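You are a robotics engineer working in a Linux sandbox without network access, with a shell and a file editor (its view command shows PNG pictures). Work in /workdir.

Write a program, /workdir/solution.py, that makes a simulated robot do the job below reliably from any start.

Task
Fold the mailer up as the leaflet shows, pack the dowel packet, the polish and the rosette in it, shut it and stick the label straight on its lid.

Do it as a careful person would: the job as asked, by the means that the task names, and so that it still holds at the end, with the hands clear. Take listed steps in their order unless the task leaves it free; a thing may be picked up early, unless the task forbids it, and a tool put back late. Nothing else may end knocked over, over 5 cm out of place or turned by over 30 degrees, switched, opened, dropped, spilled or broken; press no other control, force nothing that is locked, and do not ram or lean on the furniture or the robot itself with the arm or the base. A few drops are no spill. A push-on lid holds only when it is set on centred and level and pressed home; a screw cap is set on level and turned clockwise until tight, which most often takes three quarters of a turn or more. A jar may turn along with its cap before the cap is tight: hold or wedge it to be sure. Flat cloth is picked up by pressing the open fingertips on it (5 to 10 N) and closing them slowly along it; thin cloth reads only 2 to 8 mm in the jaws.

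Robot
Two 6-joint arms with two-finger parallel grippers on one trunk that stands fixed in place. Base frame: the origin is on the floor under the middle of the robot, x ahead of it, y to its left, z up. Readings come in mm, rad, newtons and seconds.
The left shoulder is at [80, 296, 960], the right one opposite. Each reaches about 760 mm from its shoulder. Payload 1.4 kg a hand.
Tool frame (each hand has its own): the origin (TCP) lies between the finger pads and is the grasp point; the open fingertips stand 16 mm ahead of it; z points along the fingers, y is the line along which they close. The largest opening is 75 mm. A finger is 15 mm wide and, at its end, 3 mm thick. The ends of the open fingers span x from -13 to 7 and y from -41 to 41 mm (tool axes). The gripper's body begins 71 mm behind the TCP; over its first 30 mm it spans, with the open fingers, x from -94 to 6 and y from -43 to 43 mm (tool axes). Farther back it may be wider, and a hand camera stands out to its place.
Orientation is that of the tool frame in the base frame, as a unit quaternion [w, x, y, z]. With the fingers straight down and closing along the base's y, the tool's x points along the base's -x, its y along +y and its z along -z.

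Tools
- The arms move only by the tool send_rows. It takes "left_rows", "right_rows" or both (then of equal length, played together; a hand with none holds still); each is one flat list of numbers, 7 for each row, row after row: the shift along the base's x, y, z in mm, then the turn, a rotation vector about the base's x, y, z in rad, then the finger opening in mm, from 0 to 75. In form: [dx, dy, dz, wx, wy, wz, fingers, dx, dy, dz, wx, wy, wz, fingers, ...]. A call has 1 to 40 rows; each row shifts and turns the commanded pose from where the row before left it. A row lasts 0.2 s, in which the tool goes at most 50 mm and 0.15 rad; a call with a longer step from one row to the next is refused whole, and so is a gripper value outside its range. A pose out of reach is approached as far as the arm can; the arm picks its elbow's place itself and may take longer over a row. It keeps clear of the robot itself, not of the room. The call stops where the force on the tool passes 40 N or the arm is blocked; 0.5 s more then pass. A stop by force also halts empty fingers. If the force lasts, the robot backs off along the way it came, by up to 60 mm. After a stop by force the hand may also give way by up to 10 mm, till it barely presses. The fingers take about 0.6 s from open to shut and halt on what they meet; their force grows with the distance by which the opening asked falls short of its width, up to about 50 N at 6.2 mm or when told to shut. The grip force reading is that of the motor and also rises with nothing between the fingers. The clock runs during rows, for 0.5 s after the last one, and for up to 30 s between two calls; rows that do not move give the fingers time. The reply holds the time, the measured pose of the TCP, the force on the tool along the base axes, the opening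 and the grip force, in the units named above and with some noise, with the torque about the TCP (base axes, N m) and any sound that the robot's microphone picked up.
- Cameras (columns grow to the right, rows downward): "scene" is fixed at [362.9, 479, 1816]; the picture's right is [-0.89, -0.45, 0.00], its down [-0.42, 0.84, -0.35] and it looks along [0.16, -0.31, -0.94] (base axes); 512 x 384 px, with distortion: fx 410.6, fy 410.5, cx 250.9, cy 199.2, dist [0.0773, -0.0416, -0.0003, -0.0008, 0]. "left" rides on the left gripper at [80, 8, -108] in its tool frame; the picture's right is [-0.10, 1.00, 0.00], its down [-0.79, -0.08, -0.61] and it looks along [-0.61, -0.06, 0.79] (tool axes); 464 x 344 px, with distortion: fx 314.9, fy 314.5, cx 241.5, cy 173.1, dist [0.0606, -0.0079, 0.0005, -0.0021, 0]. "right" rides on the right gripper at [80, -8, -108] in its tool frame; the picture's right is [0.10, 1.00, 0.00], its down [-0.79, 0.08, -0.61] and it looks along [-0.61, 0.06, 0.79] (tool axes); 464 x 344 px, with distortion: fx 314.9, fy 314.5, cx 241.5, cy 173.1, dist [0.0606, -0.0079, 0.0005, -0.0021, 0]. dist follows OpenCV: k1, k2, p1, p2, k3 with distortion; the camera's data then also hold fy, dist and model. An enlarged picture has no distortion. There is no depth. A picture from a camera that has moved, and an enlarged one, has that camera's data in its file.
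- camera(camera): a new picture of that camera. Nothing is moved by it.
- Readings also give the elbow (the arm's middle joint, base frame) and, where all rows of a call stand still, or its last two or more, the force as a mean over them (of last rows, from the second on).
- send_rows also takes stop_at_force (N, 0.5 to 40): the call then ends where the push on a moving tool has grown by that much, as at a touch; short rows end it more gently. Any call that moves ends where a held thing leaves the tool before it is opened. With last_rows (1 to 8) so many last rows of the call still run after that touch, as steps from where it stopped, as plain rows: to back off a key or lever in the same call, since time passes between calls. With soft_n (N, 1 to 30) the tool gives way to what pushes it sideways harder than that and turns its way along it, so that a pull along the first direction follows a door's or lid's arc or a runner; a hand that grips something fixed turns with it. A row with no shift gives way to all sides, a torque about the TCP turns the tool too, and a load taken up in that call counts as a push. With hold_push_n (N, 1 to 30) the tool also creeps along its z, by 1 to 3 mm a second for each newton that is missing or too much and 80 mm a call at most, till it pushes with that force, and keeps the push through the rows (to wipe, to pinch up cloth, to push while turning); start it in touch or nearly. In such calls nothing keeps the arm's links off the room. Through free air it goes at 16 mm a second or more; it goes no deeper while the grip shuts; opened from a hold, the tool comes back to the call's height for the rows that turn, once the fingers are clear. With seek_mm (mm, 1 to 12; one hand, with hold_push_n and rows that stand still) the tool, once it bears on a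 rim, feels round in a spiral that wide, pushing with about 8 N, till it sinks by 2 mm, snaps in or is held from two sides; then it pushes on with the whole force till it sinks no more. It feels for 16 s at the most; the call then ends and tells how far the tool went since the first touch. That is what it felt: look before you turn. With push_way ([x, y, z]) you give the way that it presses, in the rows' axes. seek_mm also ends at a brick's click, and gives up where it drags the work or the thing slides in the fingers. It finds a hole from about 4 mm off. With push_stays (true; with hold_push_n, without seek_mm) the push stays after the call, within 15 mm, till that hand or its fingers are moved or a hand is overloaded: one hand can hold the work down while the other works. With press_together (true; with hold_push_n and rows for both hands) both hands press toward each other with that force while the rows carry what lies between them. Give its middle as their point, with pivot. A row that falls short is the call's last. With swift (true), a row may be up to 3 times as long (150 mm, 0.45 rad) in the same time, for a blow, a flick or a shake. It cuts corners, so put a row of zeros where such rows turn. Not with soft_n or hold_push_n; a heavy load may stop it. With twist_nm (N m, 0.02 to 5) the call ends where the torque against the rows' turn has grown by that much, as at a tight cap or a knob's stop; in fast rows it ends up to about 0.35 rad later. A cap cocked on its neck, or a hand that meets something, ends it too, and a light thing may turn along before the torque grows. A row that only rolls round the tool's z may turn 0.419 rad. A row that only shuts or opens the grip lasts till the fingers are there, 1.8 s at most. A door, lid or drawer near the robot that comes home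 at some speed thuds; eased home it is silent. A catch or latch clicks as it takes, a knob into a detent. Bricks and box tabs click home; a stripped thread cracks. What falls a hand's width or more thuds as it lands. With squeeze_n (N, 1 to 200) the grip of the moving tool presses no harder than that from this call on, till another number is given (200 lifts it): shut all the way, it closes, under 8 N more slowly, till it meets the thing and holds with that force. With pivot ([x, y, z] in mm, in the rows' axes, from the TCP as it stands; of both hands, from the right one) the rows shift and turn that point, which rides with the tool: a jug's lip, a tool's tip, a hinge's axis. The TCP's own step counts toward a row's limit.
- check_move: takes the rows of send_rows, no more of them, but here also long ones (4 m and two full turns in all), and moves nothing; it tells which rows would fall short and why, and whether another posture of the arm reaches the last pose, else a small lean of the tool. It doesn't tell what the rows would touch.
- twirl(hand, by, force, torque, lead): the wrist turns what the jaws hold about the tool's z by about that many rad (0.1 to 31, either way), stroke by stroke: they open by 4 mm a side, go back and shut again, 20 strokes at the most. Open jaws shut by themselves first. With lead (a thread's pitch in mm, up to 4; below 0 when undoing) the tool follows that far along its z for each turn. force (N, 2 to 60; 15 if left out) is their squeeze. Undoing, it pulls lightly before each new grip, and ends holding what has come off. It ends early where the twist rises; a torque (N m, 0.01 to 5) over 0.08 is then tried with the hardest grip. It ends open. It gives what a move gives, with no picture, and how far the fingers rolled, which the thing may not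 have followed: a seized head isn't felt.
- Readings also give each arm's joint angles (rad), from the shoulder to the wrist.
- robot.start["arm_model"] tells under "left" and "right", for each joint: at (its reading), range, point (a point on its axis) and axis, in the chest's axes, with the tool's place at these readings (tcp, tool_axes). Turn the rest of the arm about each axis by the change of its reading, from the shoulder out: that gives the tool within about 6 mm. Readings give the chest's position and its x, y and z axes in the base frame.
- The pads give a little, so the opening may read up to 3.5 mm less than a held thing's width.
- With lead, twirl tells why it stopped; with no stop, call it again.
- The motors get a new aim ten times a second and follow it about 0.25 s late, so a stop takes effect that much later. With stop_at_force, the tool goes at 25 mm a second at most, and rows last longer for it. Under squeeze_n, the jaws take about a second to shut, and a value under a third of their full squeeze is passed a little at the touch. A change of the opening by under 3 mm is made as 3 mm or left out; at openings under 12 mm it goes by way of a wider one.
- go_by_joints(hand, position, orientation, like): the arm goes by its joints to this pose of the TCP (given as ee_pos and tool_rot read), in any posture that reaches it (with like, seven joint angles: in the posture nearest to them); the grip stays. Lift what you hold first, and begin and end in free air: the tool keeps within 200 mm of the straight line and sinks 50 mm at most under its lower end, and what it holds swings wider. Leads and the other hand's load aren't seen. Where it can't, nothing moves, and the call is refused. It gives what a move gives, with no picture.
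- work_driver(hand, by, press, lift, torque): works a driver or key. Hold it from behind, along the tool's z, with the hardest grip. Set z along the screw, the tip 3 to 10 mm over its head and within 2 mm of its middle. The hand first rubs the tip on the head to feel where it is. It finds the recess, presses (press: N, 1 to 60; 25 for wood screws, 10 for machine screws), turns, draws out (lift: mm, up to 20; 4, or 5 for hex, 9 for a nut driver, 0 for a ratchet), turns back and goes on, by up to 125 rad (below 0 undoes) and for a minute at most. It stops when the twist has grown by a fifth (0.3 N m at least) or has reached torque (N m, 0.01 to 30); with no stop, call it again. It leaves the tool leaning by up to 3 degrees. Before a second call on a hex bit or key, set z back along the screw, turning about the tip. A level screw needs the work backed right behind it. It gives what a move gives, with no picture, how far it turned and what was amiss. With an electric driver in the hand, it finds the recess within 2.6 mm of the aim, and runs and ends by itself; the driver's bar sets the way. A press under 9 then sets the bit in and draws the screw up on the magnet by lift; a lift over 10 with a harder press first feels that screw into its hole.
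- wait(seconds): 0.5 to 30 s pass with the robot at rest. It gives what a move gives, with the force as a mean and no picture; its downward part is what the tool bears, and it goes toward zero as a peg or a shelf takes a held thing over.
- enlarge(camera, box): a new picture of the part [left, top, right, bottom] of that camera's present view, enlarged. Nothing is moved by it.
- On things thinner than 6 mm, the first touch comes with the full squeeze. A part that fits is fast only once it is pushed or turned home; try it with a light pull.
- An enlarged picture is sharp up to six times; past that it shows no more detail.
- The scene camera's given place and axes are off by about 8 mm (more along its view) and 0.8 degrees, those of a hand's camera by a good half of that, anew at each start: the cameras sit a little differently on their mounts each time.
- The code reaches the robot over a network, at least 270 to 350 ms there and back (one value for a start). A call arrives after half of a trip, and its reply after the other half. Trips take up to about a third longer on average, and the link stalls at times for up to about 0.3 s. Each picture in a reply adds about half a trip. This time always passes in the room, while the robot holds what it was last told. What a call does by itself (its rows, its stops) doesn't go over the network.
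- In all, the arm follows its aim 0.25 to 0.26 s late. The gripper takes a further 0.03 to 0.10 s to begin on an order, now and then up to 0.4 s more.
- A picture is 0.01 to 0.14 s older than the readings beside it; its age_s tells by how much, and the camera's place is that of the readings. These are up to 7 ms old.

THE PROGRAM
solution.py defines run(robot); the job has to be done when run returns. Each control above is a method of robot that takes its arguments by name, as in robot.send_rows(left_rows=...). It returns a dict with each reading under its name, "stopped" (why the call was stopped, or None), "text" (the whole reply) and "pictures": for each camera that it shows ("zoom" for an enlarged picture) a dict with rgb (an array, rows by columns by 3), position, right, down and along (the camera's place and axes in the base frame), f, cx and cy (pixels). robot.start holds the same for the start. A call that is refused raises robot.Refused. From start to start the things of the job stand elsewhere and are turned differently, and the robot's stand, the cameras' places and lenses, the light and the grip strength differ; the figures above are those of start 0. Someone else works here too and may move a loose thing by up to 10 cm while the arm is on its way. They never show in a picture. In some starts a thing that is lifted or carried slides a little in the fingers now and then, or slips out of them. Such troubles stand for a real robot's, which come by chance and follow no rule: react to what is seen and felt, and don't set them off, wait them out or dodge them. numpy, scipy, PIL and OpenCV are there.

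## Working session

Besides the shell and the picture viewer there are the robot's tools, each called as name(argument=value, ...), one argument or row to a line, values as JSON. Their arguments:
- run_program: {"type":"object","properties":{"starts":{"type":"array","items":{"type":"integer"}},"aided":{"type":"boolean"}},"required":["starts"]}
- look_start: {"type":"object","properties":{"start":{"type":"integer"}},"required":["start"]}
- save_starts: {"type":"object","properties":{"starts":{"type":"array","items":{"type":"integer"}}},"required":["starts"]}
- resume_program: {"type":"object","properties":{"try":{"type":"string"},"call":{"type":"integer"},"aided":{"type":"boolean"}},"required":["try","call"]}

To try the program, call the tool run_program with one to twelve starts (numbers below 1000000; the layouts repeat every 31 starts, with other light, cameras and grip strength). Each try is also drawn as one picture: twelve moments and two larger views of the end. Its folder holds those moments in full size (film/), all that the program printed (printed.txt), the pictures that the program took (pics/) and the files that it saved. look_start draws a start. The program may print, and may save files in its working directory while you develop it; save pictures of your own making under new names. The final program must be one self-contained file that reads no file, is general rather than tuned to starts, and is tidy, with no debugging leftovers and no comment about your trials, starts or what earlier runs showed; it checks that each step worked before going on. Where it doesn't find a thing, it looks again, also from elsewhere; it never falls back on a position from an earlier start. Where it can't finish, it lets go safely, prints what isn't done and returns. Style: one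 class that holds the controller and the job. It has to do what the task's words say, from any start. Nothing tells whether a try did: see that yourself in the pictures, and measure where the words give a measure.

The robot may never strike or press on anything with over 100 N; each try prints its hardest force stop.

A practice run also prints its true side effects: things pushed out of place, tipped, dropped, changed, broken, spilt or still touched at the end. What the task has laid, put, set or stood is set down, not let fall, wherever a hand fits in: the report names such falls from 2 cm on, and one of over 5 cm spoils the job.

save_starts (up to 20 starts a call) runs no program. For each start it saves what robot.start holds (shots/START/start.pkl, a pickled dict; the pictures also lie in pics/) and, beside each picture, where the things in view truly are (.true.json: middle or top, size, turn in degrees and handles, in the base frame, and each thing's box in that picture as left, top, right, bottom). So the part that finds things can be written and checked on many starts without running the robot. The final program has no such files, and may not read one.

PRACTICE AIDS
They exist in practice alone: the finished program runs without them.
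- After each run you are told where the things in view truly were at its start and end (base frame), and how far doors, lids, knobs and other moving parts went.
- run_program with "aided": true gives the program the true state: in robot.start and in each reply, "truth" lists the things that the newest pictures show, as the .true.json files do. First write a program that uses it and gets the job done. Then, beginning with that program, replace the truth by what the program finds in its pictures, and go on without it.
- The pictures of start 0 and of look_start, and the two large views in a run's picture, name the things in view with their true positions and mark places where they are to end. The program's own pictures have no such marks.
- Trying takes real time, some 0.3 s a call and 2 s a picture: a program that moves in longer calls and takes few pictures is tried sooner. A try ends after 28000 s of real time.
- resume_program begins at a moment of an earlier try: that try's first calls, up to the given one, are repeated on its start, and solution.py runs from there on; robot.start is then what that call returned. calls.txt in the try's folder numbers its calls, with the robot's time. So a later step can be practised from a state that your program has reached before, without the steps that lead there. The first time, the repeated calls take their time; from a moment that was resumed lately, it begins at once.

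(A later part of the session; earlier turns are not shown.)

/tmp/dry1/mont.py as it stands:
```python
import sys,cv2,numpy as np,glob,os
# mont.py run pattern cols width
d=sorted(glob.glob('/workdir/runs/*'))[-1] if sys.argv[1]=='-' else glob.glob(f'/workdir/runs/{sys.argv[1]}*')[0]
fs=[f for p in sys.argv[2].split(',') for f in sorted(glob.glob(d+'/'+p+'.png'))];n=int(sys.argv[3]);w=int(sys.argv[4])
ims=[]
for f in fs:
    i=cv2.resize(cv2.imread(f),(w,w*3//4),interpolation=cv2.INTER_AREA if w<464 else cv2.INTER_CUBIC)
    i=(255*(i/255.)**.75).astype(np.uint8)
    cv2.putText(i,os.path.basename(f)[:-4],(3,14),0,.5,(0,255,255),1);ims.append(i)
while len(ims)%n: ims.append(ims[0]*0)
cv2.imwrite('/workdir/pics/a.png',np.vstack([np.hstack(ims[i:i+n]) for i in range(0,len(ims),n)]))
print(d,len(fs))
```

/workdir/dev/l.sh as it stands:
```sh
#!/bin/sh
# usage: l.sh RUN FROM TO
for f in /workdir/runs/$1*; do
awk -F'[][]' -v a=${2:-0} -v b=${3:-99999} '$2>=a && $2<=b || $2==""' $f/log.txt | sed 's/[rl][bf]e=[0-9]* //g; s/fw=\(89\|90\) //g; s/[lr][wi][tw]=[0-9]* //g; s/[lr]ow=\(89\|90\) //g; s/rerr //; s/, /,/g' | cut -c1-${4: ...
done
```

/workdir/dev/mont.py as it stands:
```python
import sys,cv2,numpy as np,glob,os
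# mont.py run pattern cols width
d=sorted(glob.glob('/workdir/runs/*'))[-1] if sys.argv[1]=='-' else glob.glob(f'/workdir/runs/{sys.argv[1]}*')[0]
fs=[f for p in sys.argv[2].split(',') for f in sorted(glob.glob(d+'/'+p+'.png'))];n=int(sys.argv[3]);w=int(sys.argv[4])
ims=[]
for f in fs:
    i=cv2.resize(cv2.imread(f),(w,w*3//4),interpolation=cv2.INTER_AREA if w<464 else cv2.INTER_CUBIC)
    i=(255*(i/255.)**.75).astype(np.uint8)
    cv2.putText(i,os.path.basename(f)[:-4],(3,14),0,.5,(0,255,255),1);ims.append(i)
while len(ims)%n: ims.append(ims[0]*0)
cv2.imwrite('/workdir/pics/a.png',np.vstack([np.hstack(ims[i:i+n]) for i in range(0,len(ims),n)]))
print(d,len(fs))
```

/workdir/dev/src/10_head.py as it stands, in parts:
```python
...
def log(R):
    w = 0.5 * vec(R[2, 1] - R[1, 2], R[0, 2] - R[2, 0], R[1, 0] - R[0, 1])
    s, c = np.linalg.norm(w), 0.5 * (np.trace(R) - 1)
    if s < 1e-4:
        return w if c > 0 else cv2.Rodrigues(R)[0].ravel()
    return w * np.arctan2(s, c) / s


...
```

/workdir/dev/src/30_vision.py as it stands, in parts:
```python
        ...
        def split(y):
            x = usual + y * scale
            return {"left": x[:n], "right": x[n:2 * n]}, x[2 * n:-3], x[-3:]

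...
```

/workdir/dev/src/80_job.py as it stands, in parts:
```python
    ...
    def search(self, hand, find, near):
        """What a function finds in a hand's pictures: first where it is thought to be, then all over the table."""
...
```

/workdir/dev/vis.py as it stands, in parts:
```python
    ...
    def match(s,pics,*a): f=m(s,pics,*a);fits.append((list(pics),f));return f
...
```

```bash
cd /workdir/dev; ./l.sh 102_start69 790 1045 175 | grep -v "File\|~~\|\^\^\|rubbed\| spy \|refine\| match \|unmoved\|MARK done\| slid " | awk '!/ lag / || NR%3==0' | sed 's/tipM //; s/ F \[[^]]*\]//' | head -110
```

```text
[794] seen [385.5,89.5,-120.6] bw=90 l=6 | true bw=89 rw=0 l=6 t=-7 (([378.0,83.0,743.0],-120.0),([374.0,85.0,741.0],-120.0)) 7.5
[794] MARK relocated t 2592.3
[794] fold fold the tuck 12.0
[794] plan left (0.0,0,35,0,-1) 12.0 [66.0,48.0,94.7] [-0.9,0.0,-0.4] [0.0,-1.0,-0.1] 26.0 0.0
[801] hold r [66.6,48.2,92.9] err [0.6,0.2,-1.8] 0.6 g 2.2
[807] [15] plan [ 0.  -4.7 -1.8] extra [0. 0. 0.] lag -6.5/7.1 held [-1.  2.  0.] l [-0.3,35.1,183.0] err [-1.9,-6.8,-5.0] 1.8 g 0.0
[810] [61] plan [ 0.  -2.  -4.6] extra [ 0.  -0.7  0.5] lag 3.1/3.1 held [-6.  4.  2.] l [-1.4,14.5,171.8] err [-1.4,1.6,2.7] 0.6 g 0.0
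[813] [76] plan [ 0.  -0.7 -5. ] extra [ 0.  -1.  -1.3] lag 5.4/9.3 held [-5.  4.  1.] l [-2.8,18.0,164.8] err [-2.8,8.3,4.3] 2.2 g 0.0
[816] [92] plan [ 0.   0.6 -5. ] extra [ 0.  -0.4 -3.2] lag 5.2/15.7 held [-5.  4.  1.] l [-5.0,23.1,158.5] err [-5.0,14.1,7.1] 3.3 g 0.0
[819] [92] plan [ 0.   0.6 -5. ] extra [ 0.  -0.2 -4. ] lag 4.3/15.1 held [-6.  5.  2.] l [-2.5,22.9,157.5] err [-2.6,13.6,6.1] 3.1 g 0.0
[822] [107] plan [ 0.   1.9 -4.6] extra [ 0.   0.8 -3.9] lag 2.9/21.3 held [-6.  5.  2.] l [-2.9,29.3,153.2] err [-3.0,18.5,10.7] 4.1 g 0.0
[824] peek bw=90 rw=0 l=6 t=48 | in ([371.0,90.0,743.0],-119.0)
[836] seen [380.8,96.7,-120.0] bw=90 l=10 t=72 | true bw=90 rw=0 l=6 t=26 (([373.0,90.0,743.0],-120.0),([369.0,92.0,741.0],-120.0)) 3.7
[836] MARK fold the tuck t 2707.9
[836] fold fold the left wing 10.8
[836] plan left (1.0,31,(42,42),45) 10.8 [89.7,12.0,42.0] [0.0,0.4,-0.9] [1.0,0.0,0.0] 26.0 0.0
[843] hold r [89.9,12.5,43.3] err [0.2,0.5,1.3] 0.4 g 8.7
[849] [36,17] plan [ 1.5 -2.  -0.6] extra [-0.5 -0.5  0.2] lag -3.4/3.7 held [-4.  4.  2.] l [-108.0,28.7,88.2] err [3.1,-3.8,-5.5] 1.6 g 0.0
[852] [72,12] plan [ 2.5 -0.8 -0.2] extra [-0.1 -0.9  0.1] lag 0.8/0.8 held [-6.  5.  2.] l [-98.7,16.5,91.8] err [-0.7,0.1,-0.7] 0.5 g 0.0
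[855] [127,-1] plan [ 2.1  1.6 -0. ] extra [-0.2  0.4  0.3] lag 0.4/2.0 held [-4.  2.  1.] l [-65.9,23.5,99.7] err [1.4,-0.8,0.2] 0.6 g 0.0
[858] peek rw=0 lw=172 l=0 t=26 | in ([369.0,92.0,745.0],-120.0)
[871] seen [376.1,99.9,-119.0] bw=90 l=8 t=71 lw=96 | true bw=89 rw=0 lw=94 l=6 t=26 (([368.0,93.0,743.0],-119.0),([365.0,95.0,741.0],-119.0)) 5.2
[871] MARK fold the left wing t 2812.8
[871] fold fold the right wing 10.0
[871] plan right (2.0,31,(32,32),90) 10.0 [-89.7,-18.0,42.0] [0.0,0.8,-0.6] [-1.0,0.0,0.0] 26.0 0.0
[876] hold l [-89.7,-18.0,41.1] err [0.0,-0.0,-0.9] 0.3 g 8.7
[882] [18,18] plan [-0.8 -2.4 -0.7] extra [0. 0. 0.] lag 0.4/2.7 held [-3. -0. -1.] r [113.9,40.8,92.7] err [2.1,-2.7,-4.2] 1.0 g 0.0
[885] [72,10] plan [-2.5 -0.8 -0.1] extra [-0.2 -0.5  0. ] lag 2.4/9.3 held [-4. -0. -1.] r [97.4,25.6,99.1] err [-1.0,8.5,5.6] 2.3 g 0.0
[888] [127,-2] plan [-2.1  1.6 -0.1] extra [-1.  -0.3 -0.1] lag -4.4/13.8 held [3. 9. 1.] r [70.0,42.0,107.2] err [0.6,16.3,7.0] 3.9 g 0.0
[903] seen [375.7,104.7,-118.1] bw=90 l=13 t=70 lw=97 rw=19 | true bw=91 rw=18 lw=94 l=9 t=24 (([368.0,98.0,743.0],-118.0),([364.0,100.0,741.0],-118.0)) 5.2
[903] MARK fold the right wing t 2907.8
[903] fold fold the right wing 7.0
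[903] plan right (1.7333333333333334,42,(42,25),270) 7.0 [-89.7,-24.0,46.0] [0.0,0.8,-0.6] [-1.0,0.0,0.0] 26.0 0.0
[909] hold l [-89.3,-24.8,45.6] err [0.4,-0.8,-0.4] 0.2 g 8.7
[919] [51,19] plan [-2.  -1.5 -0.5] extra [0.  0.3 0. ] lag -3.4/3.8 held [1. 1. 1.] r [111.1,24.2,93.7] err [-3.6,-1.4,1.3] 1.1 g 0.0
[922] [99,11] plan [-2.6  0.4  0.1] extra [ 0.8 -0.2 -0.2] lag 4.0/4.4 held [4. 3. 1.] r [85.8,14.7,91.0] err [2.1,2.8,-1.6] 0.6 g 0.0
[925] [131,2] plan [-2.   1.7  0. ] extra [ 0.4 -0.5 -0.2] lag 5.7/6.0 held [8. 6. 3.] r [69.7,22.2,95.7] err [1.5,0.9,-2.6] 0.6 g 0.0
[928] [163,-4] plan [-0.8  2.5 -0.2] extra [-0.6 -0.1 -0.1] lag -2.4/2.8 held [8. 6. 3.] r [51.8,41.0,100.3] err [-2.2,1.9,0.4] 0.3 g 0.0
[929] peek rw=172 lw=94 l=2 t=24 | in ([377.0,105.0,743.0],-115.0)
[939] seen [381.6,108.2,-115.9] bw=90 l=8 t=70 lw=97 rw=92 | true bw=89 rw=93 lw=94 l=6 t=24 (([374.0,102.0,743.0],-116.0),([370.0,103.0,741.0],-116.0)) 5.5
[939] MARK fold the right wing t 3019.7
[939] fold put the tuck in 2.9
[939] plan left (7.5,0,0,55,0,1) 2.9 [-2.3,57.0,38.1] [-0.8,-0.2,-0.5] [-0.5,-0.2,0.8] 0.0 0.0
[947] NOT SETTLED right 5.0
[948] hold r [0.2,58.0,31.0] err [2.5,1.0,-7.0] 0.6 g 0.0
[955] NOT SETTLED left 3.0
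[956] [8,70] plan [0. 0. 0.] extra [0. 0. 0.] l [-0.6,25.2,161.4] err [-0.6,-0.7,0.7] 0.3 g 30.6
[957] [24,101] plan [ 0.   1.1 -2.1] extra [ 0.1  0.1 -0.2] l [1.8,14.3,124.1] err [1.8,8.7,-3.9] 1.5 g 42.7
[958] [44,65] plan [ 0.  -0.6 -1.2] extra [ 0.1 -0.9  1.3] l [-1.9,-38.3,115.5] err [-1.9,-9.0,-1.1] 2.0 g 46.8
[959] [46,108] plan [ 0.   1.8 -1.2] extra [ 0.2 -0.1  1.1] l [2.4,-12.9,115.8] err [2.4,6.9,8.5] 2.3 g 38.1
[960] [46,108] plan [ 0.   1.8 -1.2] extra [-0.1  0.3 -0.4] l [4.0,-12.0,115.7] err [4.0,7.9,8.4] 2.5 g 38.1
[961] wedged [-2.5,0.8,-0.4] 30.1 113.3 33.9 58 prop [-0.9,56.5,32.7]
[962] [46,108] plan [ 0.   1.8 -1.2] extra [-0.6  0.4 -1.7] l [2.4,-13.7,113.2] err [-1.6,5.3,6.4] 1.6 g 38.1
[963] [46,108] plan [ 0.   1.8 -1.2] extra [-0.3  0.4 -2.6] l [0.6,-13.2,113.2] err [-3.4,5.8,6.4] 1.7 g 38.2
[964] wedged [4.3,2.8,0.2] 45.8 64.0 18.9 24 prop [-1.1,56.7,33.3]
[976] seen [339.7,131.7,-114.4] bw=90 l=11 t=20 lw=97 rw=92 | true bw=90 rw=93 lw=94 l=7 t=22 (([332.0,125.0,743.0],-114.0),([328.0,127.0,741.0],-114.0)) 5.4
[976] MARK put the tuck in t 3126.6
[976] fold put the tuck in None
[978] best 39.6 1 40
[978] target [399.7,131.7,230.6] 42.0 ('left',5,[400.0,132.0,-129.0],[-90.0,-14.0,40.0])
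[990] seen [400.0,130.4,-129.1] bw=90 l=11 t=20 lw=96 rw=91 | true  (([392.0,124.0,743.0],-129.0),([389.0,126.0,741.0],-129.0)) 0.9
[990] MARK relocated t 3177.7
[990] fold put the tuck in 8.8
[990] plan left (4.0,0,0,62,0,-1) 8.8 [1.3,53.0,32.8] [-0.6,-0.6,-0.5] [0.2,-0.8,0.6] 0.0 0.0
[995] hold r [3.5,54.1,27.2] err [2.2,1.0,-5.6] 0.5 g 0.0
[1002] [11,20] plan [0. 0. 0.] extra [0. 0. 0.] l [0.0,26.2,177.2] err [0.0,-0.7,-1.2] 0.3 g 12.8
[1003] [25,51] plan [ 0.   1.1 -2.1] extra [-0.   0.   0.3] l [-0.1,5.5,154.6] err [-0.1,9.8,0.6] 2.0 g 34.7
[1004] [44,65] plan [ 0.  -0.6 -1.2] extra [-0.2 -1.   0.5] l [1.1,-39.3,115.0] err [1.1,-10.0,-1.6] 2.3 g 48.3
[1005] [46,108] plan [ 0.   1.8 -1.2] extra [-0.1 -0.   0.4] l [0.3,-22.9,106.7] err [0.3,-3.1,-0.6] 0.9 g 39.4
[1006] [46,108] plan [ 0.   1.8 -1.2] extra [ 0.   1.1 -0.4] l [-2.6,-17.3,111.1] err [-2.6,2.5,3.8] 0.9 g 39.4
[1007] wedged [-1.1,-9.3,-0.8] 30.8 92.3 13.5 80 prop [0.5,58.2,26.7]
[1008] [46,108] plan [ 0.   1.8 -1.2] extra [ 0.4  1.5 -1.3] l [-3.1,-16.9,109.1] err [-0.4,3.0,1.8] 0.7 g 39.4
[1009] [46,108] plan [ 0.   1.8 -1.2] extra [ 0.3  1.  -1.1] l [-1.1,-16.4,109.2] err [1.6,3.4,1.9] 0.7 g 39.4
[1010] wedged [-2.6,-0.6,-0.1] 35.4 80.2 6.0 86 prop [0.1,59.4,27.0]
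[1011] [52,108] plan [ 0.   1.9 -1.4] extra [-0.1  0.1 -0.7] l [-1.7,-29.1,97.2] err [-0.6,-2.2,-2.9] 0.7 g 39.4
[1012] [52,108] plan [ 0.   1.9 -1.4] extra [ 0.1  0.3 -0.4] l [0.5,-28.9,96.1] err [1.6,-2.0,-4.0] 0.7 g 39.4
[1013] wedged [-3.5,-6.4,0.2] 26.5 63.8 42.6 110 prop [-0.0,57.9,27.7]
[1014] [60,108] plan [ 0.   1.9 -1.4] extra [-0.1 -0.4  0.5] l [-0.1,-33.5,87.9] err [-0.6,-1.1,-0.7] 0.9 g 39.4
[1015] wedged [0.4,-3.1,-0.6] 65.5 92.0 41.9 80 prop [0.1,58.1,27.9]
[1016] [71,108] plan [ 0.   1.9 -1.4] extra [0.1 0.1 0.3] l [0.9,-37.0,74.4] err [1.1,1.3,4.0] 1.0 g 39.3
[1017] [71,108] plan [ 0.   1.9 -1.4] extra [-0.1  0.5 -0.5] l [2.9,-36.8,74.4] err [3.0,1.4,3.9] 1.0 g 39.3
[1018] wedged [-0.3,-9.5,-1.1] 71.1 91.8 43.6 65 prop [-0.1,58.2,28.1]
[1019] [71,108] plan [ 0.   1.9 -1.4] extra [-0.5  0.6 -1.1] l [-0.1,-40.4,74.1] err [-3.0,4.1,4.1] 1.5 g 39.3
[1020] [71,108] plan [ 0.   1.9 -1.4] extra [-0.4 -0.3 -1.3] l [-0.4,-40.2,74.0] err [-3.3,4.4,4.1] 1.5 g 39.1
[1021] wedged [2.8,-13.3,-0.9] 71.6 92.0 42.7 78 prop [0.0,57.7,28.7]
[1022] [71,108] plan [ 0.   1.9 -1.4] extra [-0.3 -1.3 -1.3] l [-0.2,-46.8,73.3] err [0.2,1.6,3.2] 1.0 g 39.3
[1023] [71,108] plan [ 0.   1.9 -1.4] extra [-0.4 -1.3 -1.8] l [-0.3,-47.9,72.1] err [0.1,0.5,2.0] 0.9 g 38.9
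[1024] wedged [-0.5,-13.2,0.1] 71.2 92.0 15.7 75 prop [-0.1,57.0,28.9]
[1025] [74,102] plan [ 0.  -0.6 -3. ] extra [0. 0. 0.] l [-2.8,-46.1,71.6] err [-2.5,5.0,6.0] 1.8 g 39.1
[1026] [77,100] plan [ 0.  -0.6 -3. ] extra [ 0.1 -0.1 -0.8] l [-3.2,-44.4,70.3] err [-2.9,11.0,10.3] 2.8 g 43.9
[1027] [77,100] plan [ 0.  -0.6 -3. ] extra [ 0.1 -0.5 -2.3] l [-2.3,-44.5,70.3] err [-2.0,10.9,10.2] 2.8 g 43.7
[1028] wedged [-0.3,-13.3,0.0] 65.0 64.0 0.0 43 prop [-0.1,56.3,29.4]
[1029] [84,95] plan [ 0.  -0.6 -3. ] extra [0. 0. 0.] l [-3.8,-45.1,69.4] err [-3.5,17.8,17.5] 4.6 g 51.5
[1030] [84,95] plan [ 0.  -0.6 -3. ] extra [ 0.1  0.4 -3. ] l [-3.8,-46.0,68.7] err [-3.5,16.9,16.8] 4.8 g 51.3
[1032] peek bw=91 rw=93 lw=88 l=87 t=17 | in ([389.0,131.0,743.0],-130.0)
[1044] seen [396.4,139.1,-129.8] bw=90 l=55 t=21 lw=89 rw=89 | true bw=91 rw=93 lw=88 l=53 t=22 (([389.0,133.0,743.0],-130.0),([386.0,135.0,741.0],-130.0)) 4.9
[1044] MARK put the tuck in t 3300.3
[1044] fold put the tuck in 9.0
[1044] plan left (7.5,0,0,55,0,-1) 9.0 [1.3,53.0,32.8] [-0.6,-0.6,-0.5] [0.2,-0.8,0.6] 0.0 0.0
    s.persist(step);s.mark('STEP '+name)
    if not step():
    return self.fold_once(self.next_flaps)
    self.begin(name)
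TimeoutError: tries put the tuck in
```

```bash
cd /workdir/dev; cat src/45_inspect.py; cat vis.py
```

```text
    # ---------------------------------------------------------------- inspecting the folds

    def likeness(self, pics, fit):
        """How well a fit explains the pictures' edges and their card-coloured parts."""
        total, frames = (fit["hit"] - 0.5).sum(), panel_frames(fit["angles"])
        for pic, (eye, R) in zip(pics, fit["cameras"]):
            if "card" not in pic:
                uv = np.argwhere(pic["hidden"][::7, ::7] == 0)[:, ::-1] * 7.0
                _, red, yellow = self.tints(pic)
                card = np.clip(np.minimum(red / 0.08, yellow / 0.12), 0, 1)
                pic["card"] = rays(uv, pic) @ pic["R"], sample(card, uv) - 0.5
            total += 0.6 * pic["card"][1][cast(eye, pic["card"][0] @ R.T, frames)[0] >= 0].sum()
        return total

    @staticmethod
    def surprises(before, after, names):
        """The creases that have turned far although they are not among those worked on."""
        return [name for name in NAMES[1:] if name not in names and "top" not in name and abs(after[name] - before[name]) > 22]

    def match(self, pics, starts, names):
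        """The fit that explains the pictures best; where a panel fits badly, its crease is tried at other angles."""
        def attempt(start, reaches, shift):
            angles, caught = dict(start["angles"]), []
            for side in SIDES:
                angles.update(side_wall(side, angles[f"{side} outer wall"], bend_of(angles, side)))
                if locked(angles, side) or side in self.latched:
                    angles.update(side_wall(side, 89, 178), **dict.fromkeys(row_and_ears(side), 89))
                    caught += [*row_and_ears(side), f"{side} inner wall"]
            if len(caught) == 8:
                angles.update({"front wall": 89.5, "back wall": 89.5})
                caught += ["front wall", "back wall"]
                if angles["lid"] > 30 and min(self.best[wing] for wing in LID_FLAPS[1:]) > 78:
                    angles.update(dict.fromkeys(LID_FLAPS[1:], 89))
                    caught += LID_FLAPS[1:]
                if angles["lid"] > 70:
                    angles.update(lid=min(angles["lid"], 91), tuck=180 - min(angles["lid"], 91))
                    caught.append("tuck")
            hinges = {name: 5 if name in names else 2.5 for name in creases if name not in caught and (
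                name in names or max(abs(angles[n]) for n in (name, name.replace("inner wall", "wall top"))) > 3)}
            fit = self.fit_edges(pics, reaches, shift, hinges, {**start, "angles": angles})
            jumps = self.surprises(starts[-1]["angles"], fit["angles"], names)
            return {**fit, "score": self.likeness(pics, fit) - (3 if len(pics) == 1 else 15) * len(jumps)}

        creases = [name for name in NAMES[1:] if not name.endswith("top")]
        best = max((attempt(start, (16, 10, 6, 3, 2), (6, 2)) for start in starts), key=lambda fit: fit["score"])
        for name in [name for name in creases if name.split()[0] not in self.latched or "wing" in name] * 2:
            own, carried = best["hit"][best["panel"] == NAMES.index(name)], best["hit"][RIDES[name][best["panel"]]]
            if all(hits.sum() >= 0.6 * len(hits) - 1 for hits in (own, carried)) and (len(own) > 5 or name not in names):
                continue
            lever = ((RIM[RIDES[name][OWNER]] - PANELS[name]["hinge"]) @ PANELS[name]["out"]).max()
            angles = np.arange(-12 * name.endswith("ear"), 116, np.clip(1100 / lever, 7, 16))
            if name.endswith("inner wall"):
                angles = np.arange(0, 181, 15) - best["angles"][name.replace("inner wall", "wall top")]
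            fits = [attempt({**best, "angles": {**best["angles"], name: a}}, (9, 3), (1, 0.3)) for a in angles]
            fit = attempt(max(fits, key=lambda fit: fit["score"]), (9, 5, 3, 2), (3, 1))
            # From some sides a flat flap looks just like one that is slightly raised.
            raised = fit["angles"][name] + fit["angles"].get(name.replace("inner wall", "wall top"), 0) * ("inner" in name)
            untouched = name not in names and (RIDES[name].sum() == 1 or "outer" in name) and 4 < raised < 35
            if fit["score"] > best["score"] + 3 and not untouched:
                best = fit
        return attempt(best, (3, 2), (3, 1))

    def viewpoints(self, names):
        """Hands and postures from which these flaps show their angles well, the best first."""
        M, origin = box_frame(self.place)
        frames, groups = panel_frames(self.angles), {True: [], False: []}
        for name, (R, t) in frames.items():
            rim = PANELS[name]["rim"][::3] @ R.T + t
            groups[bool(set(PANELS[name]["chain"]) & set(names))].append(np.c_[rim, np.tile(R[:, 2], (len(rim), 1))])
        anchor = np.concatenate(groups[False])
        flaps, found = np.concatenate(groups[True] or [anchor]), []
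        liking = (0, 1, 1, 0.3) if names else (0, 0.5, 0.9, 1)
        for hand in sorted(SIDES.keys() - self.carried):
            q, eyes, Rs = self.views(hand, origin + M @ flaps[:, :3].mean(0), 40, (250, 430), 2000)
            eyes, Rs = (eyes - origin) @ M, M.T @ Rs
            sights = flaps[:, :3] - eyes[:, None]
            facing = np.abs(dot(unit(sights), flaps[:, 3:]))
            worth = self.in_view(hand, flaps[:, :3], eyes, Rs) * np.interp(facing, (0.2, 0.4, 0.75, 1), liking)
            worth *= np.interp(np.linalg.norm(sights, axis=-1), (250, 500), (1, 0.4))
            worth *= (0.3 + np.minimum(self.in_view(hand, anchor[:, :3], eyes, Rs).mean(1), 0.7))[:, None]
            for i in np.argsort(-worth.mean(1))[:25]:
                clear = cast(eyes[i], sights[i], frames)[1] > 0.96
                found.append(((worth[i] * clear).mean() - 0.03 * np.abs(q[i] - self.aim[hand]).max(), hand, q[i]))
        return [view[1:] for view in sorted(found, key=lambda view: -view[0])]

    def spot(self, starts):
        """The mailer's picture from above, and its place: where it is thought to be, else turned a little, else anyhow."""
        def glance(place):
            pics = [self.zoom(box_frame(place)[1] + 30 * Z, 560)]
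            fits = (self.fit_edges(pics, (16, 10, 6, 3, 2), (8, 3), start={**start, "place": place}) for start in starts)
            return max((fit["hit"] for fit in fits), key=np.sum), pics, place

        best = glance(self.place)
        for yaws in (np.arange(-48, 49, 4), np.arange(52, 310, 4)):
            if best[0].mean() < 0.6:
                found = self.find_blank(self.zoom(box_frame(self.place)[1], 900), self.place[2] + yaws)
                best = best if found is None else max(best, glance(found), key=lambda seen: seen[0].sum())
        return best[1:]

    def inspect(self, *outcomes):
        """Find the mailer's place and folds, from above and if need be with a hand's camera; outcomes are guesses."""
        names, tried = list({name for outcome in outcomes for name in outcome if not name.endswith("top")}), []
        starts = [dict(place=self.place, angles={**self.angles, **outcome}) for outcome in (*outcomes, {})]
        self.park(*SIDES)
        pics, found = self.spot(starts)
        starts += [{**start, "place": found} for start in starts if found is not self.place]
        while True:
            fit = self.match(pics, starts, names)
            doubtful = [name for name in names if fit["spread"].get(name, 0) > 2 + 3 * ("inner" in name)
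                        or (fit["angles"][name] < 25 and "inner" not in name or name in LID_FLAPS) and not tried
                        or fit["hit"][RIDES[name][fit["panel"]]].sum() < 0.5 * RIDES[name][fit["panel"]].sum()]
            doubtful += [] if tried else self.surprises(starts[-1]["angles"], fit["angles"], names)
            self.note("match", len(pics), fit["hit"].mean() * 100, fit["score"], doubtful)
            if fit["hit"].mean() > 0.5:
                self.place, self.angles = fit["place"], above_table(fit["angles"])
                if not doubtful or len(tried) == 2:
                    return
            if len(tried) == 4 or not self.look_over(doubtful, tried):
                if fit["hit"].mean() > 0.5:
                    return
                raise Failure("the mailer cannot be made out")
            pics.append(self.look(tried[-1][0]))
            starts = [fit] + [{**start, "place": self.place} for start in starts[:len(outcomes) + 1]]

    def look_over(self, names, tried):
        """Take a hand's camera to a view of these flaps that is not among those tried."""
        for hand, q in self.viewpoints(names):
            if not any(hand == other and np.abs(q - done).max() < 0.4 for other, done in tried):
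                try:
                    self.park(OTHER[hand])
                    self.travel(hand, q, 75)
                except Failure:
                    continue
                tried.append((hand, q))
                return True
        return False

    def check_unmoved(self):
        """Fail if the scene camera shows the mailer elsewhere than it is thought to be."""
        fit = self.fit_edges([self.zoom(box_frame(self.place)[1] + 30 * Z, 560)], (9, 6, 3, 2), (4, 1.5))
        self.note("unmoved?", fit["hit"].sum(), len(fit["hit"]), fit["place"] - self.place)
        if len(fit["hit"]) > 30 and (fit["hit"].mean() < 0.35 or np.linalg.norm((fit["place"] - self.place) * [1, 1, 2]) > 8):
            raise Failure("the mailer has been moved")

    def refine(self, hand):
        """Till a hand is parked, correct its calibration by how its own camera sees the mailer."""
        pic = self.look(hand)
        fit = self.fit_edges([pic], (14, 9, 6, 4, 3, 2))
        (eye, R), (M, origin), tip = fit["cameras"][0], box_frame(self.place), self.pose(hand)[0]
        error = origin + M @ (eye + R @ ((tip - pic["at"]) @ pic["R"])) - tip
        self.note("refine", hand, error @ M, fit["hit"].sum(), len(fit["hit"]))
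        if fit["hit"].sum() < max(20, 0.4 * len(fit["hit"])) or np.linalg.norm(error) > 9:
            return self.check_unmoved()
        self.fix[hand][6:9] += error
        self.corrected[hand] += error

    def wedged(self, hand, shift, folds):
        """How far the mailer has yielded, and the tuck's angle, as the hand that straddles lid and tuck sees them."""
        pic, tip, M = self.look(hand), self.pose(hand)[0], box_frame(self.place)[0]
        starts = [dict(place=self.place + M @ shift * [1, 1, 0], angles={**self.angles, "lid": folds["lid"] + lid, "tuck": tuck})
                  for lid, tuck in [*product((-12, -6, 0, 6), (80, 92, 102, 112)), *product((-24, -12, 0), (64,))]]
        fit = max((self.fit_edges([pic], (16, 10, 6, 3, 2), (4, 1), {"lid": 6, "tuck": 8}, start) for start in starts),
                  key=lambda fit: (fit["hit"] - 0.5).sum())
        eye, R = fit["cameras"][0]
        seen = self.tip(hand) - eye - R @ ((tip - pic["at"]) @ pic["R"])
        self.note("wedged", seen, fit["angles"]["lid"], fit["angles"]["tuck"], fit["hit"].sum(), len(fit["hit"]), "prop", self.tip(OTHER[hand]))
        if fit["hit"].mean() < 0.5:
            return shift, folds["tuck"]
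        return shift + limited(seen - shift, 8), fit["angles"]["tuck"]
from wrap import *
import re
def checks(run):
    d=glob.glob(f'/workdir/runs/{run}*')[0];L=open(d+'/log.txt').read().split('\n');nm=1
    P=sorted(glob.glob(d+'/p*.pic'));S=sorted(int(re.findall(r'st_(\d+)',f)[0]) for f in glob.glob(d+'/st_*.pkl'))
    for i,l in enumerate(L):
        if ' match ' in l: nm=int(l.split()[2])
        if ' seen ' in l and '| true' in l:
            n=int(l[1:l.index(']')]);what=L[i+1].split('MARK ')[1].split(' t ')[0] if 'MARK' in L[i+1] else '~'
            a,b=l.split('| true');f=lambda x:{k:int(v) for k,v in re.findall(r'(\w+)=(-?\d+)',x)}
            yield dict(run=run,n=n,what=what,seen=f(a),true=f(b),pics=[p for p in P if int(os.path.basename(p)[1:5])<=n][-nm:],state=max([k for k in S if k<=n] or [S[0]]))
def redo(c,prior=None,talk=False):
    s=loadstate(c['run'],c['state']);pics=[loadpic(p) for p in c['pics']]
    s.place,s.angles=pics[0]['place'],dict(prior or pics[0]['angles']);out=()
    if c['what'] not in('~','relocated') and not c['what'].startswith('STEP'):
        for nf in (s.next_folds,s.next_flaps):
            s.tries.clear()
            for f in nf(pics[0]['angles'],s.best):
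                if f[0]==c['what']: out=f[3]
    q=iter(pics[1:]);s.park=lambda*a:None;s.zoom=lambda*a:pics[0];s.look=lambda*a:next(q)
    def over(names,tried):
        if len(tried)+1>=len(pics): return False
        tried.append(('left',0));return True
    s.look_over=over;s.note=s.say if talk else lambda*a:None
    s.inspect(*out);return s
def draw(s,pics,fit):
    out=[]
    for pic,(eye,R) in zip(pics,fit['cameras']):
        im=cv2.resize(pic['rgb'][:,:,::-1],(512,384));k=np.array([512/pic['rgb'].shape[1],384/pic['rgb'].shape[0]])
        e=s.outline(pic,eye,R,panel_frames(fit['angles']));n=sum(o[1] for o in out)
        for uv,h in zip(e['uv'],fit['hit'][n:]): cv2.circle(im,tuple((uv*k).astype(int).tolist()),1,(0,255,0) if h>.4 else (0,0,255),-1)
        out.append((im,len(e['uv'])))
    return [o[0] for o in out]
def show(rows):
    w=max(map(len,rows));cv2.imwrite('/workdir/pics/a.png',np.vstack([np.hstack(r+[0*r[0]]*(w-len(r))) for r in rows]))
def spied(c,**k):
    fits=[];m=MailerJob.match
    def match(s,pics,*a): f=m(s,pics,*a);fits.append((list(pics),f));return f
    MailerJob.match=match
    try: s=redo(c,**k)
    finally: MailerJob.match=m
    return s,fits
def get(r,n): return next(c for c in checks(r) if c['n']==n)
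```

```bash
cd /workdir/dev; awk '/def fit_edges/,/def sight/' src/30_vision.py | head -110; grep -n "    def " src/30_vision.py src/40_find.py; grep "^\[\(279\|299\|308\)\] seen" ../runs/102_start37/log.txt | cut -c1-330; python3 mont.py 102_start37 'p0297s,p0299r,p0299l' 3 500; ls ../runs/102_start37 | grep "p029.*png"
```

```text
    def fit_edges(self, pics, reaches, shift=(0, 0), hinges=None, start=None):
        """Fit the mailer's place, some folds and the cameras' poses to pictures, each within its spread."""
        hinges, start = hinges or {}, start or dict(place=self.place, angles=self.angles)
        n = 3 + len(hinges)
        spread = np.r_[shift[0], shift[0], shift[1], list(hinges.values()),
                       np.repeat([pic["doubt"] for pic in pics], 3)] + 1e-6
        x = np.zeros(len(spread))
        x[n:n + len(start.get("mounts", ()))] = start.get("mounts", ())

        def state():
            M, origin = box_frame(start["place"] + x[:3])
            folds = {name: start["angles"][name] + a for name, a in zip(hinges, x[3:])}
            return start["place"] + x[:3], {**start["angles"], **folds}, [
                ((pic["at"] + pic["R"] @ own[:3] - origin) @ M, M.T @ pic["R"] @ exp(own[3:]))
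                for pic, own in zip(pics, x[n:].reshape(-1, 6))]

        for reach in reaches:
            (place, angles, cameras), rows = state(), []
            frames = panel_frames(angles)
            for i, (pic, (eye, R)) in enumerate(zip(pics, cameras)):
                edges = self.outline(pic, eye, R, frames)
                offsets, clear = self.evidence(pic, edges, reach)
                j = np.argmax(np.minimum(clear, 3 + clear / 4) * np.exp(-0.5 * (offsets / reach) ** 2), 1)
                j = j.clip(1, len(offsets) - 2)
                a, b, c = (clear[np.arange(len(j)), j + step] for step in (-1, 0, 1))
                offset = offsets[j] + 0.5 * np.clip(0.5 * (a - c) / np.minimum(a - 2 * b + c, -1e-3), -1, 1)
                P, d = edges["point"], (edges["point"] - eye) @ R
                moves = [*(box_frame(place)[0][:2] @ R), np.radians(cross(Z, P)) @ R]
                for name in hinges:
                    axes, t = frames[name]
                    swing = cross(axes @ PANELS[name]["axis"], P - axes @ PANELS[name]["hinge"] - t)
                    moves.append(np.radians(swing) @ R * RIDES[name][edges["panel"], None])
                moves += [-axis for axis in (X, Y, Z)] + [-cross(axis, d) for axis in (X, Y, Z)]
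                J = np.zeros((len(P), len(x)))
                J[:, np.r_[:n, n + 6 * i:n + 6 * i + 6]] = np.stack(
                    [dot(pixel(d + 1e-5 * move, pic) - edges["uv"], edges["out"]) / 1e-5 for move in moves], 1)
                weight = (b > 1) * np.where(edges["kind"] == SHADE, 0.08, 0.25)
                rows.append((J, offset, weight, np.maximum(1.2, 0.8 * pic["f"] / d[:, 2]), edges["panel"], b))
            J, offset, weight, leeway, panel, clear = (np.concatenate(part) for part in zip(*rows))
            change = np.zeros(len(x))
            for _ in range(6):
                w = weight / (1 + ((offset - J @ change) / max(0.5, reach / 5)) ** 2) / max(0.5, reach / 3) ** 2
                H = J.T @ (J * w[:, None])
                change = np.linalg.solve(H + np.diag(spread ** -2), J.T @ (w * offset) - x * spread ** -2)
            x += change
        place, angles, cameras = state()
        return dict(place=place, angles=angles, cameras=cameras, mounts=x[n:], H=H, panel=panel,
                    spread=dict(zip(hinges, np.sqrt(np.diag(np.linalg.inv(H + np.diag(spread ** -2))))[3:])),
                    hit=np.clip(clear - 0.5, 0, 1) * (np.abs(offset - J @ change) < leeway))

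    # ---------------------------------------------------------------- calibration

    def sight(self, pic):
src/30_vision.py:4:    def camera_pose(self, hand, q, fix=None):
src/30_vision.py:10:    def scene_pose(self, fix=None):
src/30_vision.py:14:    def look(self, hand=None, box=None):
src/30_vision.py:28:    def zoom(self, point, width):
src/30_vision.py:36:    def robot_mask(self, pic):
src/30_vision.py:56:    def outline(self, pic, eye, R, frames):
src/30_vision.py:82:    def evidence(pic, edges, reach):
src/30_vision.py:96:    def fit_edges(self, pics, reaches, shift=(0, 0), hinges=None, start=None):
src/30_vision.py:105:        def state():
src/30_vision.py:148:    def sight(self, pic):
src/30_vision.py:159:    def find_apexes(self, hand, pics):
src/30_vision.py:177:    def calibrate(self):
src/30_vision.py:183:        def split(y):
src/30_vision.py:187:        def misfit(y):
src/30_vision.py:205:    def views(self, hand, target, spread, distances, count=4000):
src/30_vision.py:217:    def in_view(self, hand, points, eyes, Rs):
src/30_vision.py:224:    def survey(self, hand, count=10):
src/40_find.py:4:    def tints(self, pic):
src/40_find.py:16:    def find_blank(self, pic, yaws=range(-180, 180, 4)):
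src/40_find.py:34:    def card_mask(self, pic):
src/40_find.py:44:    def find_table(self, pic):
src/40_find.py:50:        def first_step(rows, start):
src/40_find.py:63:    def find_label(self, pic, height=FEEDER[2]):
src/40_find.py:88:    def held_label(self, hand, side):
src/40_find.py:107:    def find_things(self, pic):
src/40_find.py:130:    def find_clutter(self, pic):
src/40_find.py:149:    def note_label(self, found):
[279] seen [557.6, 160.7, 5.4] fw=65 bw=81 l=20 lfe=83 lbe=3 row=4 | true  (([550.0, 161.0, 743.0], 5.0), ([550.0, 157.0, 741.0], 5.0)) 2.2
[299] seen [447.5, 91.0, 282.7] fw=72 bw=81 l=21 lfe=1 rfe=1 lbe=2 rbe=83 lw=95 row=2 | true rfe=0 fw=81 row=0 rbe=0 bw=73 l=20 t=0 (([435.0, 86.0, 743.0], 103.0), ([439.0, 87.0, 741.0], 103.0)) 9.6
[308] seen [526.9, 72.8, 288.9] fw=71 bw=80 l=23 lfe=1 rfe=1 lbe=2 rbe=81 lw=94 row=2 | true  (([514.0, 67.0, 747.0], 109.0), ([518.0, 68.0, 745.0], 109.0)) 4.4
/workdir/runs/102_start37 2
p0293s.png
p0294s.png
p0295s.png
p0296s.png
p0297s.png
p0299l.png
```

```bash
cd /workdir/dev; awk '/def find_blank/,/def card_mask/' src/40_find.py; python3 mont.py 102_start37 'p0293s,p0294s,p0295s,p0296s,p0297s,p0299l' 3 400; for d in ../runs/102_*; do awk -v n=$(basename $d) '{t=$2; if(NR>1 && ($4=="enlarge"||$4=="camera")) c+=t-p; p=t} END{print n, NR, t, c}' $d/calls.txt; done
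```

```text
    def find_blank(self, pic, yaws=range(-180, 180, 4)):
        """The mailer's place, by its shape among all that is coloured like card."""
        _, red, yellow = self.tints(pic)
        card = np.clip(np.minimum(red / 0.08, yellow / 0.12), 0, 1) - 0.5
        view = sample(card * (pic["hidden"] == 0), project(GRID, pic)).astype(np.float32)
        points, best = card_points(self.angles) - BALANCE, (-1, None)
        sight = (MIDDLE if self.place is None else box_frame(self.place)[1]) - pic["at"]
        for yaw in yaws:
            shape, turned = np.zeros((161, 161), np.uint8), points @ turn(Z, yaw).T
            shape[tuple(np.round(80 + (turned - np.outer(turned[:, 2], sight / sight[2]))[:, :2] / CELL).astype(int).T)] = 1
            shape = cv2.morphologyEx(shape, cv2.MORPH_CLOSE, disc(2))
            kernel = 2.5 * shape - 1.5 * cv2.dilate(shape, disc(5))
            scores = cv2.filter2D(view, -1, kernel / np.abs(kernel).sum(), borderType=cv2.BORDER_CONSTANT)
            if scores.max() > best[0]:
                middle = GRID.reshape(-1, 3)[scores.argmax()] - turn(Z, yaw) @ BALANCE
                best = scores.max(), vec(middle[0], middle[1], yaw)
        return best[1] if best[0] > 0.2 else None

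    def card_mask(self, pic):
/workdir/runs/102_start37 6
102_start36 796 2714.2 279.7
102_start37 309 992.4 102.9
102_start51 810 2735.9 336.9
102_start53 369 1233.9 89.7
102_start54 1128 3417.1 188.1
102_start59 682 2284.2 293.6
102_start61 368 1222.0 90.6
102_start65 448 1436.4 94.4
102_start66 738 2446.2 291.8
102_start69 1168 3626.4 267.7
102_start71 1020 2955.5 112.2
102_start74 696 2324.7 266.8
```

View /workdir/pics/a.png

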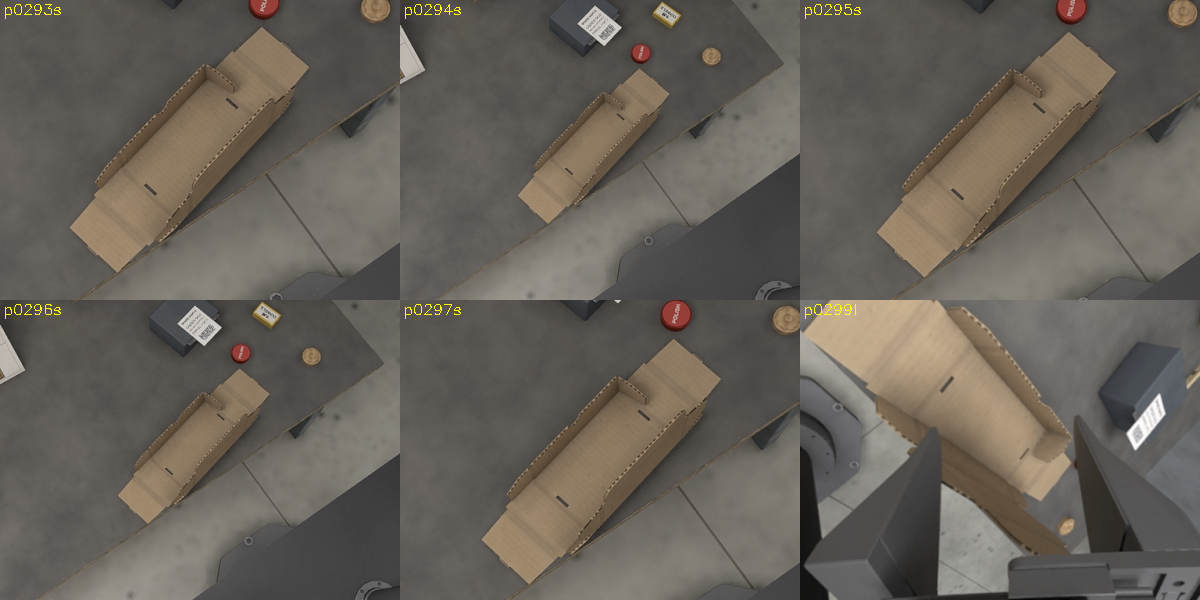

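```bash
cd /workdir/dev; cat > /tmp/l1.py <<'E'
import re,glob,sys
for f in sorted(glob.glob(f'/workdir/runs/{sys.argv[1]}_*/log.txt')):
    on=False
    for l in open(f):
        m=re.match(r'\[(\d+)\] fold roll the (\w)\w+ outer wall ([-\d.]+)',l)
        if m: on=True;s=m[2];out=f"{f.split('/')[-2][-2:]} {m[1]} {s}"
        if not on: continue
        if ' plan left' in l or ' plan right' in l: out+=' '+re.search(r'\((.*?)\)',l)[1].split(',',1)[1].replace(' ','')+'\n    '
        m=re.match(r'\[\d+\] (pinched|rubbed down|eased) . tipM \[(.*?)\].* g (\S+)',l)
        if m:
            p=[round(float(x)) for x in m[2].split(',')]
            out+={'pinched':f' P({abs(p[0])},{p[2]} g{float(m[3]):.0f})','rubbed down':f' r{p[2]}','eased':' e'}[m[1]]
        if ' peek ' in l: out+=' <'+','.join(re.findall(s+r'(?:ow|wt|iw)=(-?\d+)',l))+'>'
        if 'click' in l.lower(): out+=' CLICK'
        if 'STOPPED' in l: out+=' STOP'
        if ' seen ' in l:
            a,b=l.split('| true');g=lambda x:' '.join(re.findall(r'\b(?:'+s+r'ow|'+s+'wt|'+s+'iw|bw|l|fw)=-?\d+',x))
            print(out,'\n     seen',g(a),'| true',g(b));on=False
E
python3 /tmp/l1.py 102 | cut -c1-330; grep -n "def locked" -B1 -A16 src/10_head.py; grep -n "def side_wall" -A8 src/10_head.py;  grep -n "def bend_of" -A4 src/10_head.py; grep -n "clicks" src/20_arm.py
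```

```text
36 692 l -24,0,25,-1
     STOP STOP P(88,20 g9) <89,69,110> r19 r18 r17 e P(89,24 g9) <90,69,111> r23 r22 r22 e P(88,25 g8) <90,70,110> r24 r22 CLICK r16 e 
     seen fw=88 bw=89 l=14 low=89 lwt=86 liw=92 | true 
36 748 r -4,0,-43,1
     
     seen fw=89 bw=90 l=14 row=32 rwt=27 | true 
51 620 l -12,0,35,-1
     P(91,19 g8) <90,63,115> r18 r15 r14 e P(91,20 g9) <90,68,111> r19 r17 r15 e P(91,19 g8) <90,67,112> r16 r15 r14 e P(91,24 g8) <90,68,111> r23 r21 r18 e P(91,23 g8) <90,68,111> r20 r19 r16 e 
     seen fw=81 bw=81 l=21 low=55 lwt=76 liw=30 | true 
51 691 l -12,0,35,-1
     STOP P(87,19 g9) <89,69,110> r16 r14 r13 e P(88,23 g9) <89,69,110> r22 r20 r19 e P(89,23 g8) <90,67,112> r23 r20 CLICK r18 e 
     seen fw=88 bw=87 l=21 low=89 lwt=86 liw=92 | true 
51 744 r -4,0,-43,1
     
     seen fw=88 bw=88 l=21 row=27 rwt=58 | true 
51 771 r 4,0,-51,1
     STOP 
     seen fw=88 bw=86 l=24 row=26 rwt=43 riw=2 | true fw=88 row=25 rwt=44 riw=0 l=17
54 661 l 4,0,25,-1
     STOP P(88,31 g9) <89,111,69> r30 r30 r29 e P(89,26 g9) <89,110,69> r26 r26 r25 e P(89,27 g8) <90,112,67> r26 r25 CLICK r22 e 
     seen fw=87 bw=89 l=4 low=89 lwt=86 liw=92 | true fw=88 low=89 liw=93 lwt=85
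54 717 r -24,0,-25,1
     P(81,27 g21) <88,97,61> e P(84,30 g14) <90,73,96> e P(87,21 g8) <90,68,111> r19 CLICK r16 e 
     seen fw=90 bw=90 l=6 row=89 rwt=86 riw=92 | true fw=89
59 569 l -4,0,43,-1
     STOP P(91,22 g9) <90,68,111> r20 r19 r17 CLICK e 
     seen fw=90 bw=86 l=19 low=89 lwt=86 liw=92 | true fw=88 low=89 lwt=80 liw=98
59 613 r 4,0,-43,1
     
     seen fw=90 bw=87 l=19 row=27 rwt=86 riw=91 | true fw=88
59 641 r 12,0,-51,1
     STOP 
     seen fw=89 bw=89 l=18 row=15 rwt=45 riw=2 | true fw=88 riw=3 row=16 rwt=40 bw=88 l=17
66 636 l 12,0,35,-1
     P(90,20 g9) <89,69,110> r19 r17 r16 e P(91,23 g9) <90,78,102> r22 r21 r20 e CLICK P(91,21 g9) <89,80,100> r20 r19 r18 e 
     seen fw=89 bw=84 l=20 low=89 lwt=86 liw=92 | true fw=88 bw=87 l=13
66 694 r -12,0,-35,1
     
     seen fw=89 bw=87 l=16 row=39 rwt=15 riw=1 | true 
69 570 l -4,0,25,-1
     STOP STOP STOP P(91,19 g9) <89,110,69> r19 r18 r17 e P(94,25 g9) <90,111,68> r24 r22 r22 e P(94,24 g8) <90,111,68> r24 r22 r22 e P(94,25 g8) <90,112,67> r23 r22 r21 e P(94,25 g9) <90,104,75> r25 r24 r22 e 
     seen fw=81 bw=88 low=89 lwt=86 liw=92 | true fw=81 low=89 liw=101 lwt=78
69 645 r -4,0,-25,1
     CLICK P(84,25 g12) <89,69,108> r23 r23 CLICK r19 e 
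     seen fw=90 bw=90 l=9 row=89 rwt=86 riw=92 | true fw=89
71 588 l -12,0,25,-1
     STOP STOP P(92,23 g9) <90,56,122> r18 e P(93,24 g8) <90,62,117> r24 r24 r23 e P(93,24 g8) <90,67,112> r24 r23 r23 e P(93,25 g8) <90,67,112> r25 r24 r23 e P(92,25 g8) <90,67,112> r24 r24 r22 e 
     seen fw=80 bw=80 l=16 low=85 lwt=82 liw=70 | true low=85 lwt=63 liw=64
71 662 l 4,0,35,-1
     STOP STOP P(84,29 g9) <90,68,112> r28 r28 r27 e P(94,23 g8) <89,71,109> r23 r22 r21 e P(91,23 g9) <89,75,104> r23 r22 r17 CLICK e 
     seen fw=90 bw=89 l=11 low=89 lwt=86 liw=92 | true fw=88 low=89 l=12 lwt=82 liw=97
71 718 r -12,0,-35,1
     STOP P(81,36 g52) <112,6,74> 
     seen fw=90 bw=90 l=13 row=57 rwt=73 riw=8 | true riw=74 rwt=25 row=53 fw=88 bw=89 l=12
71 765 r 4,0,-43,1
     P(90,22 g9) <113,66,90> r18 r15 e P(90,21 g8) <111,69,90> r19 r16 r15 e P(90,23 g8) <112,67,90> r21 r18 r16 e P(91,23 g8) <111,68,90> r20 r18 e P(91,23 g8) <111,68,90> r21 r19 r15 e 
     seen fw=89 bw=90 l=13 row=51 rwt=75 riw=22 | true riw=70 rwt=28 row=52 fw=88 bw=89 l=12
71 830 r 4,0,-43,1
     P(89,22 g8) <115,64,90> r17 r14 e P(89,22 g8) <112,67,90> r19 r16 e P(88,23 g8) <112,68,90> r19 r18 e P(89,25 g8) <112,68,90> r22 r18 e P(89,24 g8) <112,67,90> r22 r18 e 
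     seen fw=89 bw=90 l=13 row=51 rwt=75 riw=22 | true riw=70 rwt=28 row=51 fw=88 bw=89 l=12
71 890 r -4,0,-43,1
     P(88,22 g8) <114,65,90> r16 e P(88,20 g8) <111,68,90> r20 r19 r16 e P(88,23 g8) <111,68,90> r21 r18 r16 e P(88,23 g8) <111,68,90> r20 r18 r16 e P(89,25 g8) <108,71,90> r24 r21 r18 e 
     seen fw=90 bw=90 l=13 row=92 rwt=76 riw=29 | true fw=88 l=12
71 952 r -4,0,-43,1
     P(91,24 g9) <108,71,89> r22 r20 r19 e P(92,25 g9) <111,68,90> r24 r21 r20 e P(92,25 g8) <111,68,90> r24 r23 r18 e P(93,22 g8) <108,71,89> r20 r19 r15 e P(92,22 g9) <107,73,89> r20 r18 r13 e 
     seen fw=89 bw=90 l=13 row=93 rwt=76 riw=29 | true fw=88
74 557 l -4,0,35,-1
     P(88,26 g9) <89,69,110> r20 e P(89,25 g9) <90,69,110> r23 r22 r21 e P(89,25 g9) <90,69,110> r24 r22 r21 e CLICK P(89,26 g9) <89,79,100> r25 r23 r22 e 
     seen fw=88 bw=86 l=20 low=89 lwt=86 liw=92 | true fw=88 low=89 lwt=80 liw=98
74 630 r 4,0,-51,1
     P(100,39 g30) <60,27,-6> 
     seen fw=89 bw=88 l=18 row=27 rwt=42 riw=2 | true row=26 rwt=41 riw=0 fw=89 bw=88 l=15
422-
423:def locked(angles, side):
424-    return angles[f"{side} outer wall"] > 80 and bend_of(angles, side) > 160
425-
426-
427-def above_table(angles):
428-    """A back wall that seems to slope down is level; its lid ends just as high."""
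429-    dip = min(angles["back wall"], 0)
430-    return {**angles, "back wall": angles["back wall"] - dip, "lid": angles["lid"] + 1.35 * dip}
431-
432-
433-def pushed_back(angles):
434-    """The folds with an open lid as far back as a hand that reaches under it may push it."""
435-    return {**angles, "lid": 23} if 23 < angles["lid"] < 50 else angles
436-
437-
438-def stop(tip, R, opening=0.0, folds=None, force=0 * Z):
439-    """A pose on a hand's way in the box's frame, with the folds that have changed by then and the push it takes."""
409:def side_wall(side, outer, bend):
410-    """A side wall's three angles, from the first and the sum of the other two."""
411-    top = np.interp(bend, (0, 75, 180), (0, 72, 86))
412-    return {f"{side} outer wall": outer, f"{side} wall top": top, f"{side} inner wall": bend - top}
413-
414-
415-def bend_of(angles, side):
416-    return angles[f"{side} wall top"] + angles[f"{side} inner wall"]
417-
415:def bend_of(angles, side):
416-    return angles[f"{side} wall top"] + angles[f"{side} inner wall"]
417-
418-
419-def row_and_ears(side):
14:        self.best, self.tries, self.clicks = dict(self.angles), Counter(), 0
151:            self.clicks += "click" in reply["text"]/tmp/l1.py:17: SyntaxWarning: invalid escape sequence '\d'
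  a,b=l.split('| true');g=lambda x:' '.join(re.findall(r'\b(?:'+s+r'ow|'+s+'wt|'+s+'iw|bw|l|fw)=-?\d+',x))
```

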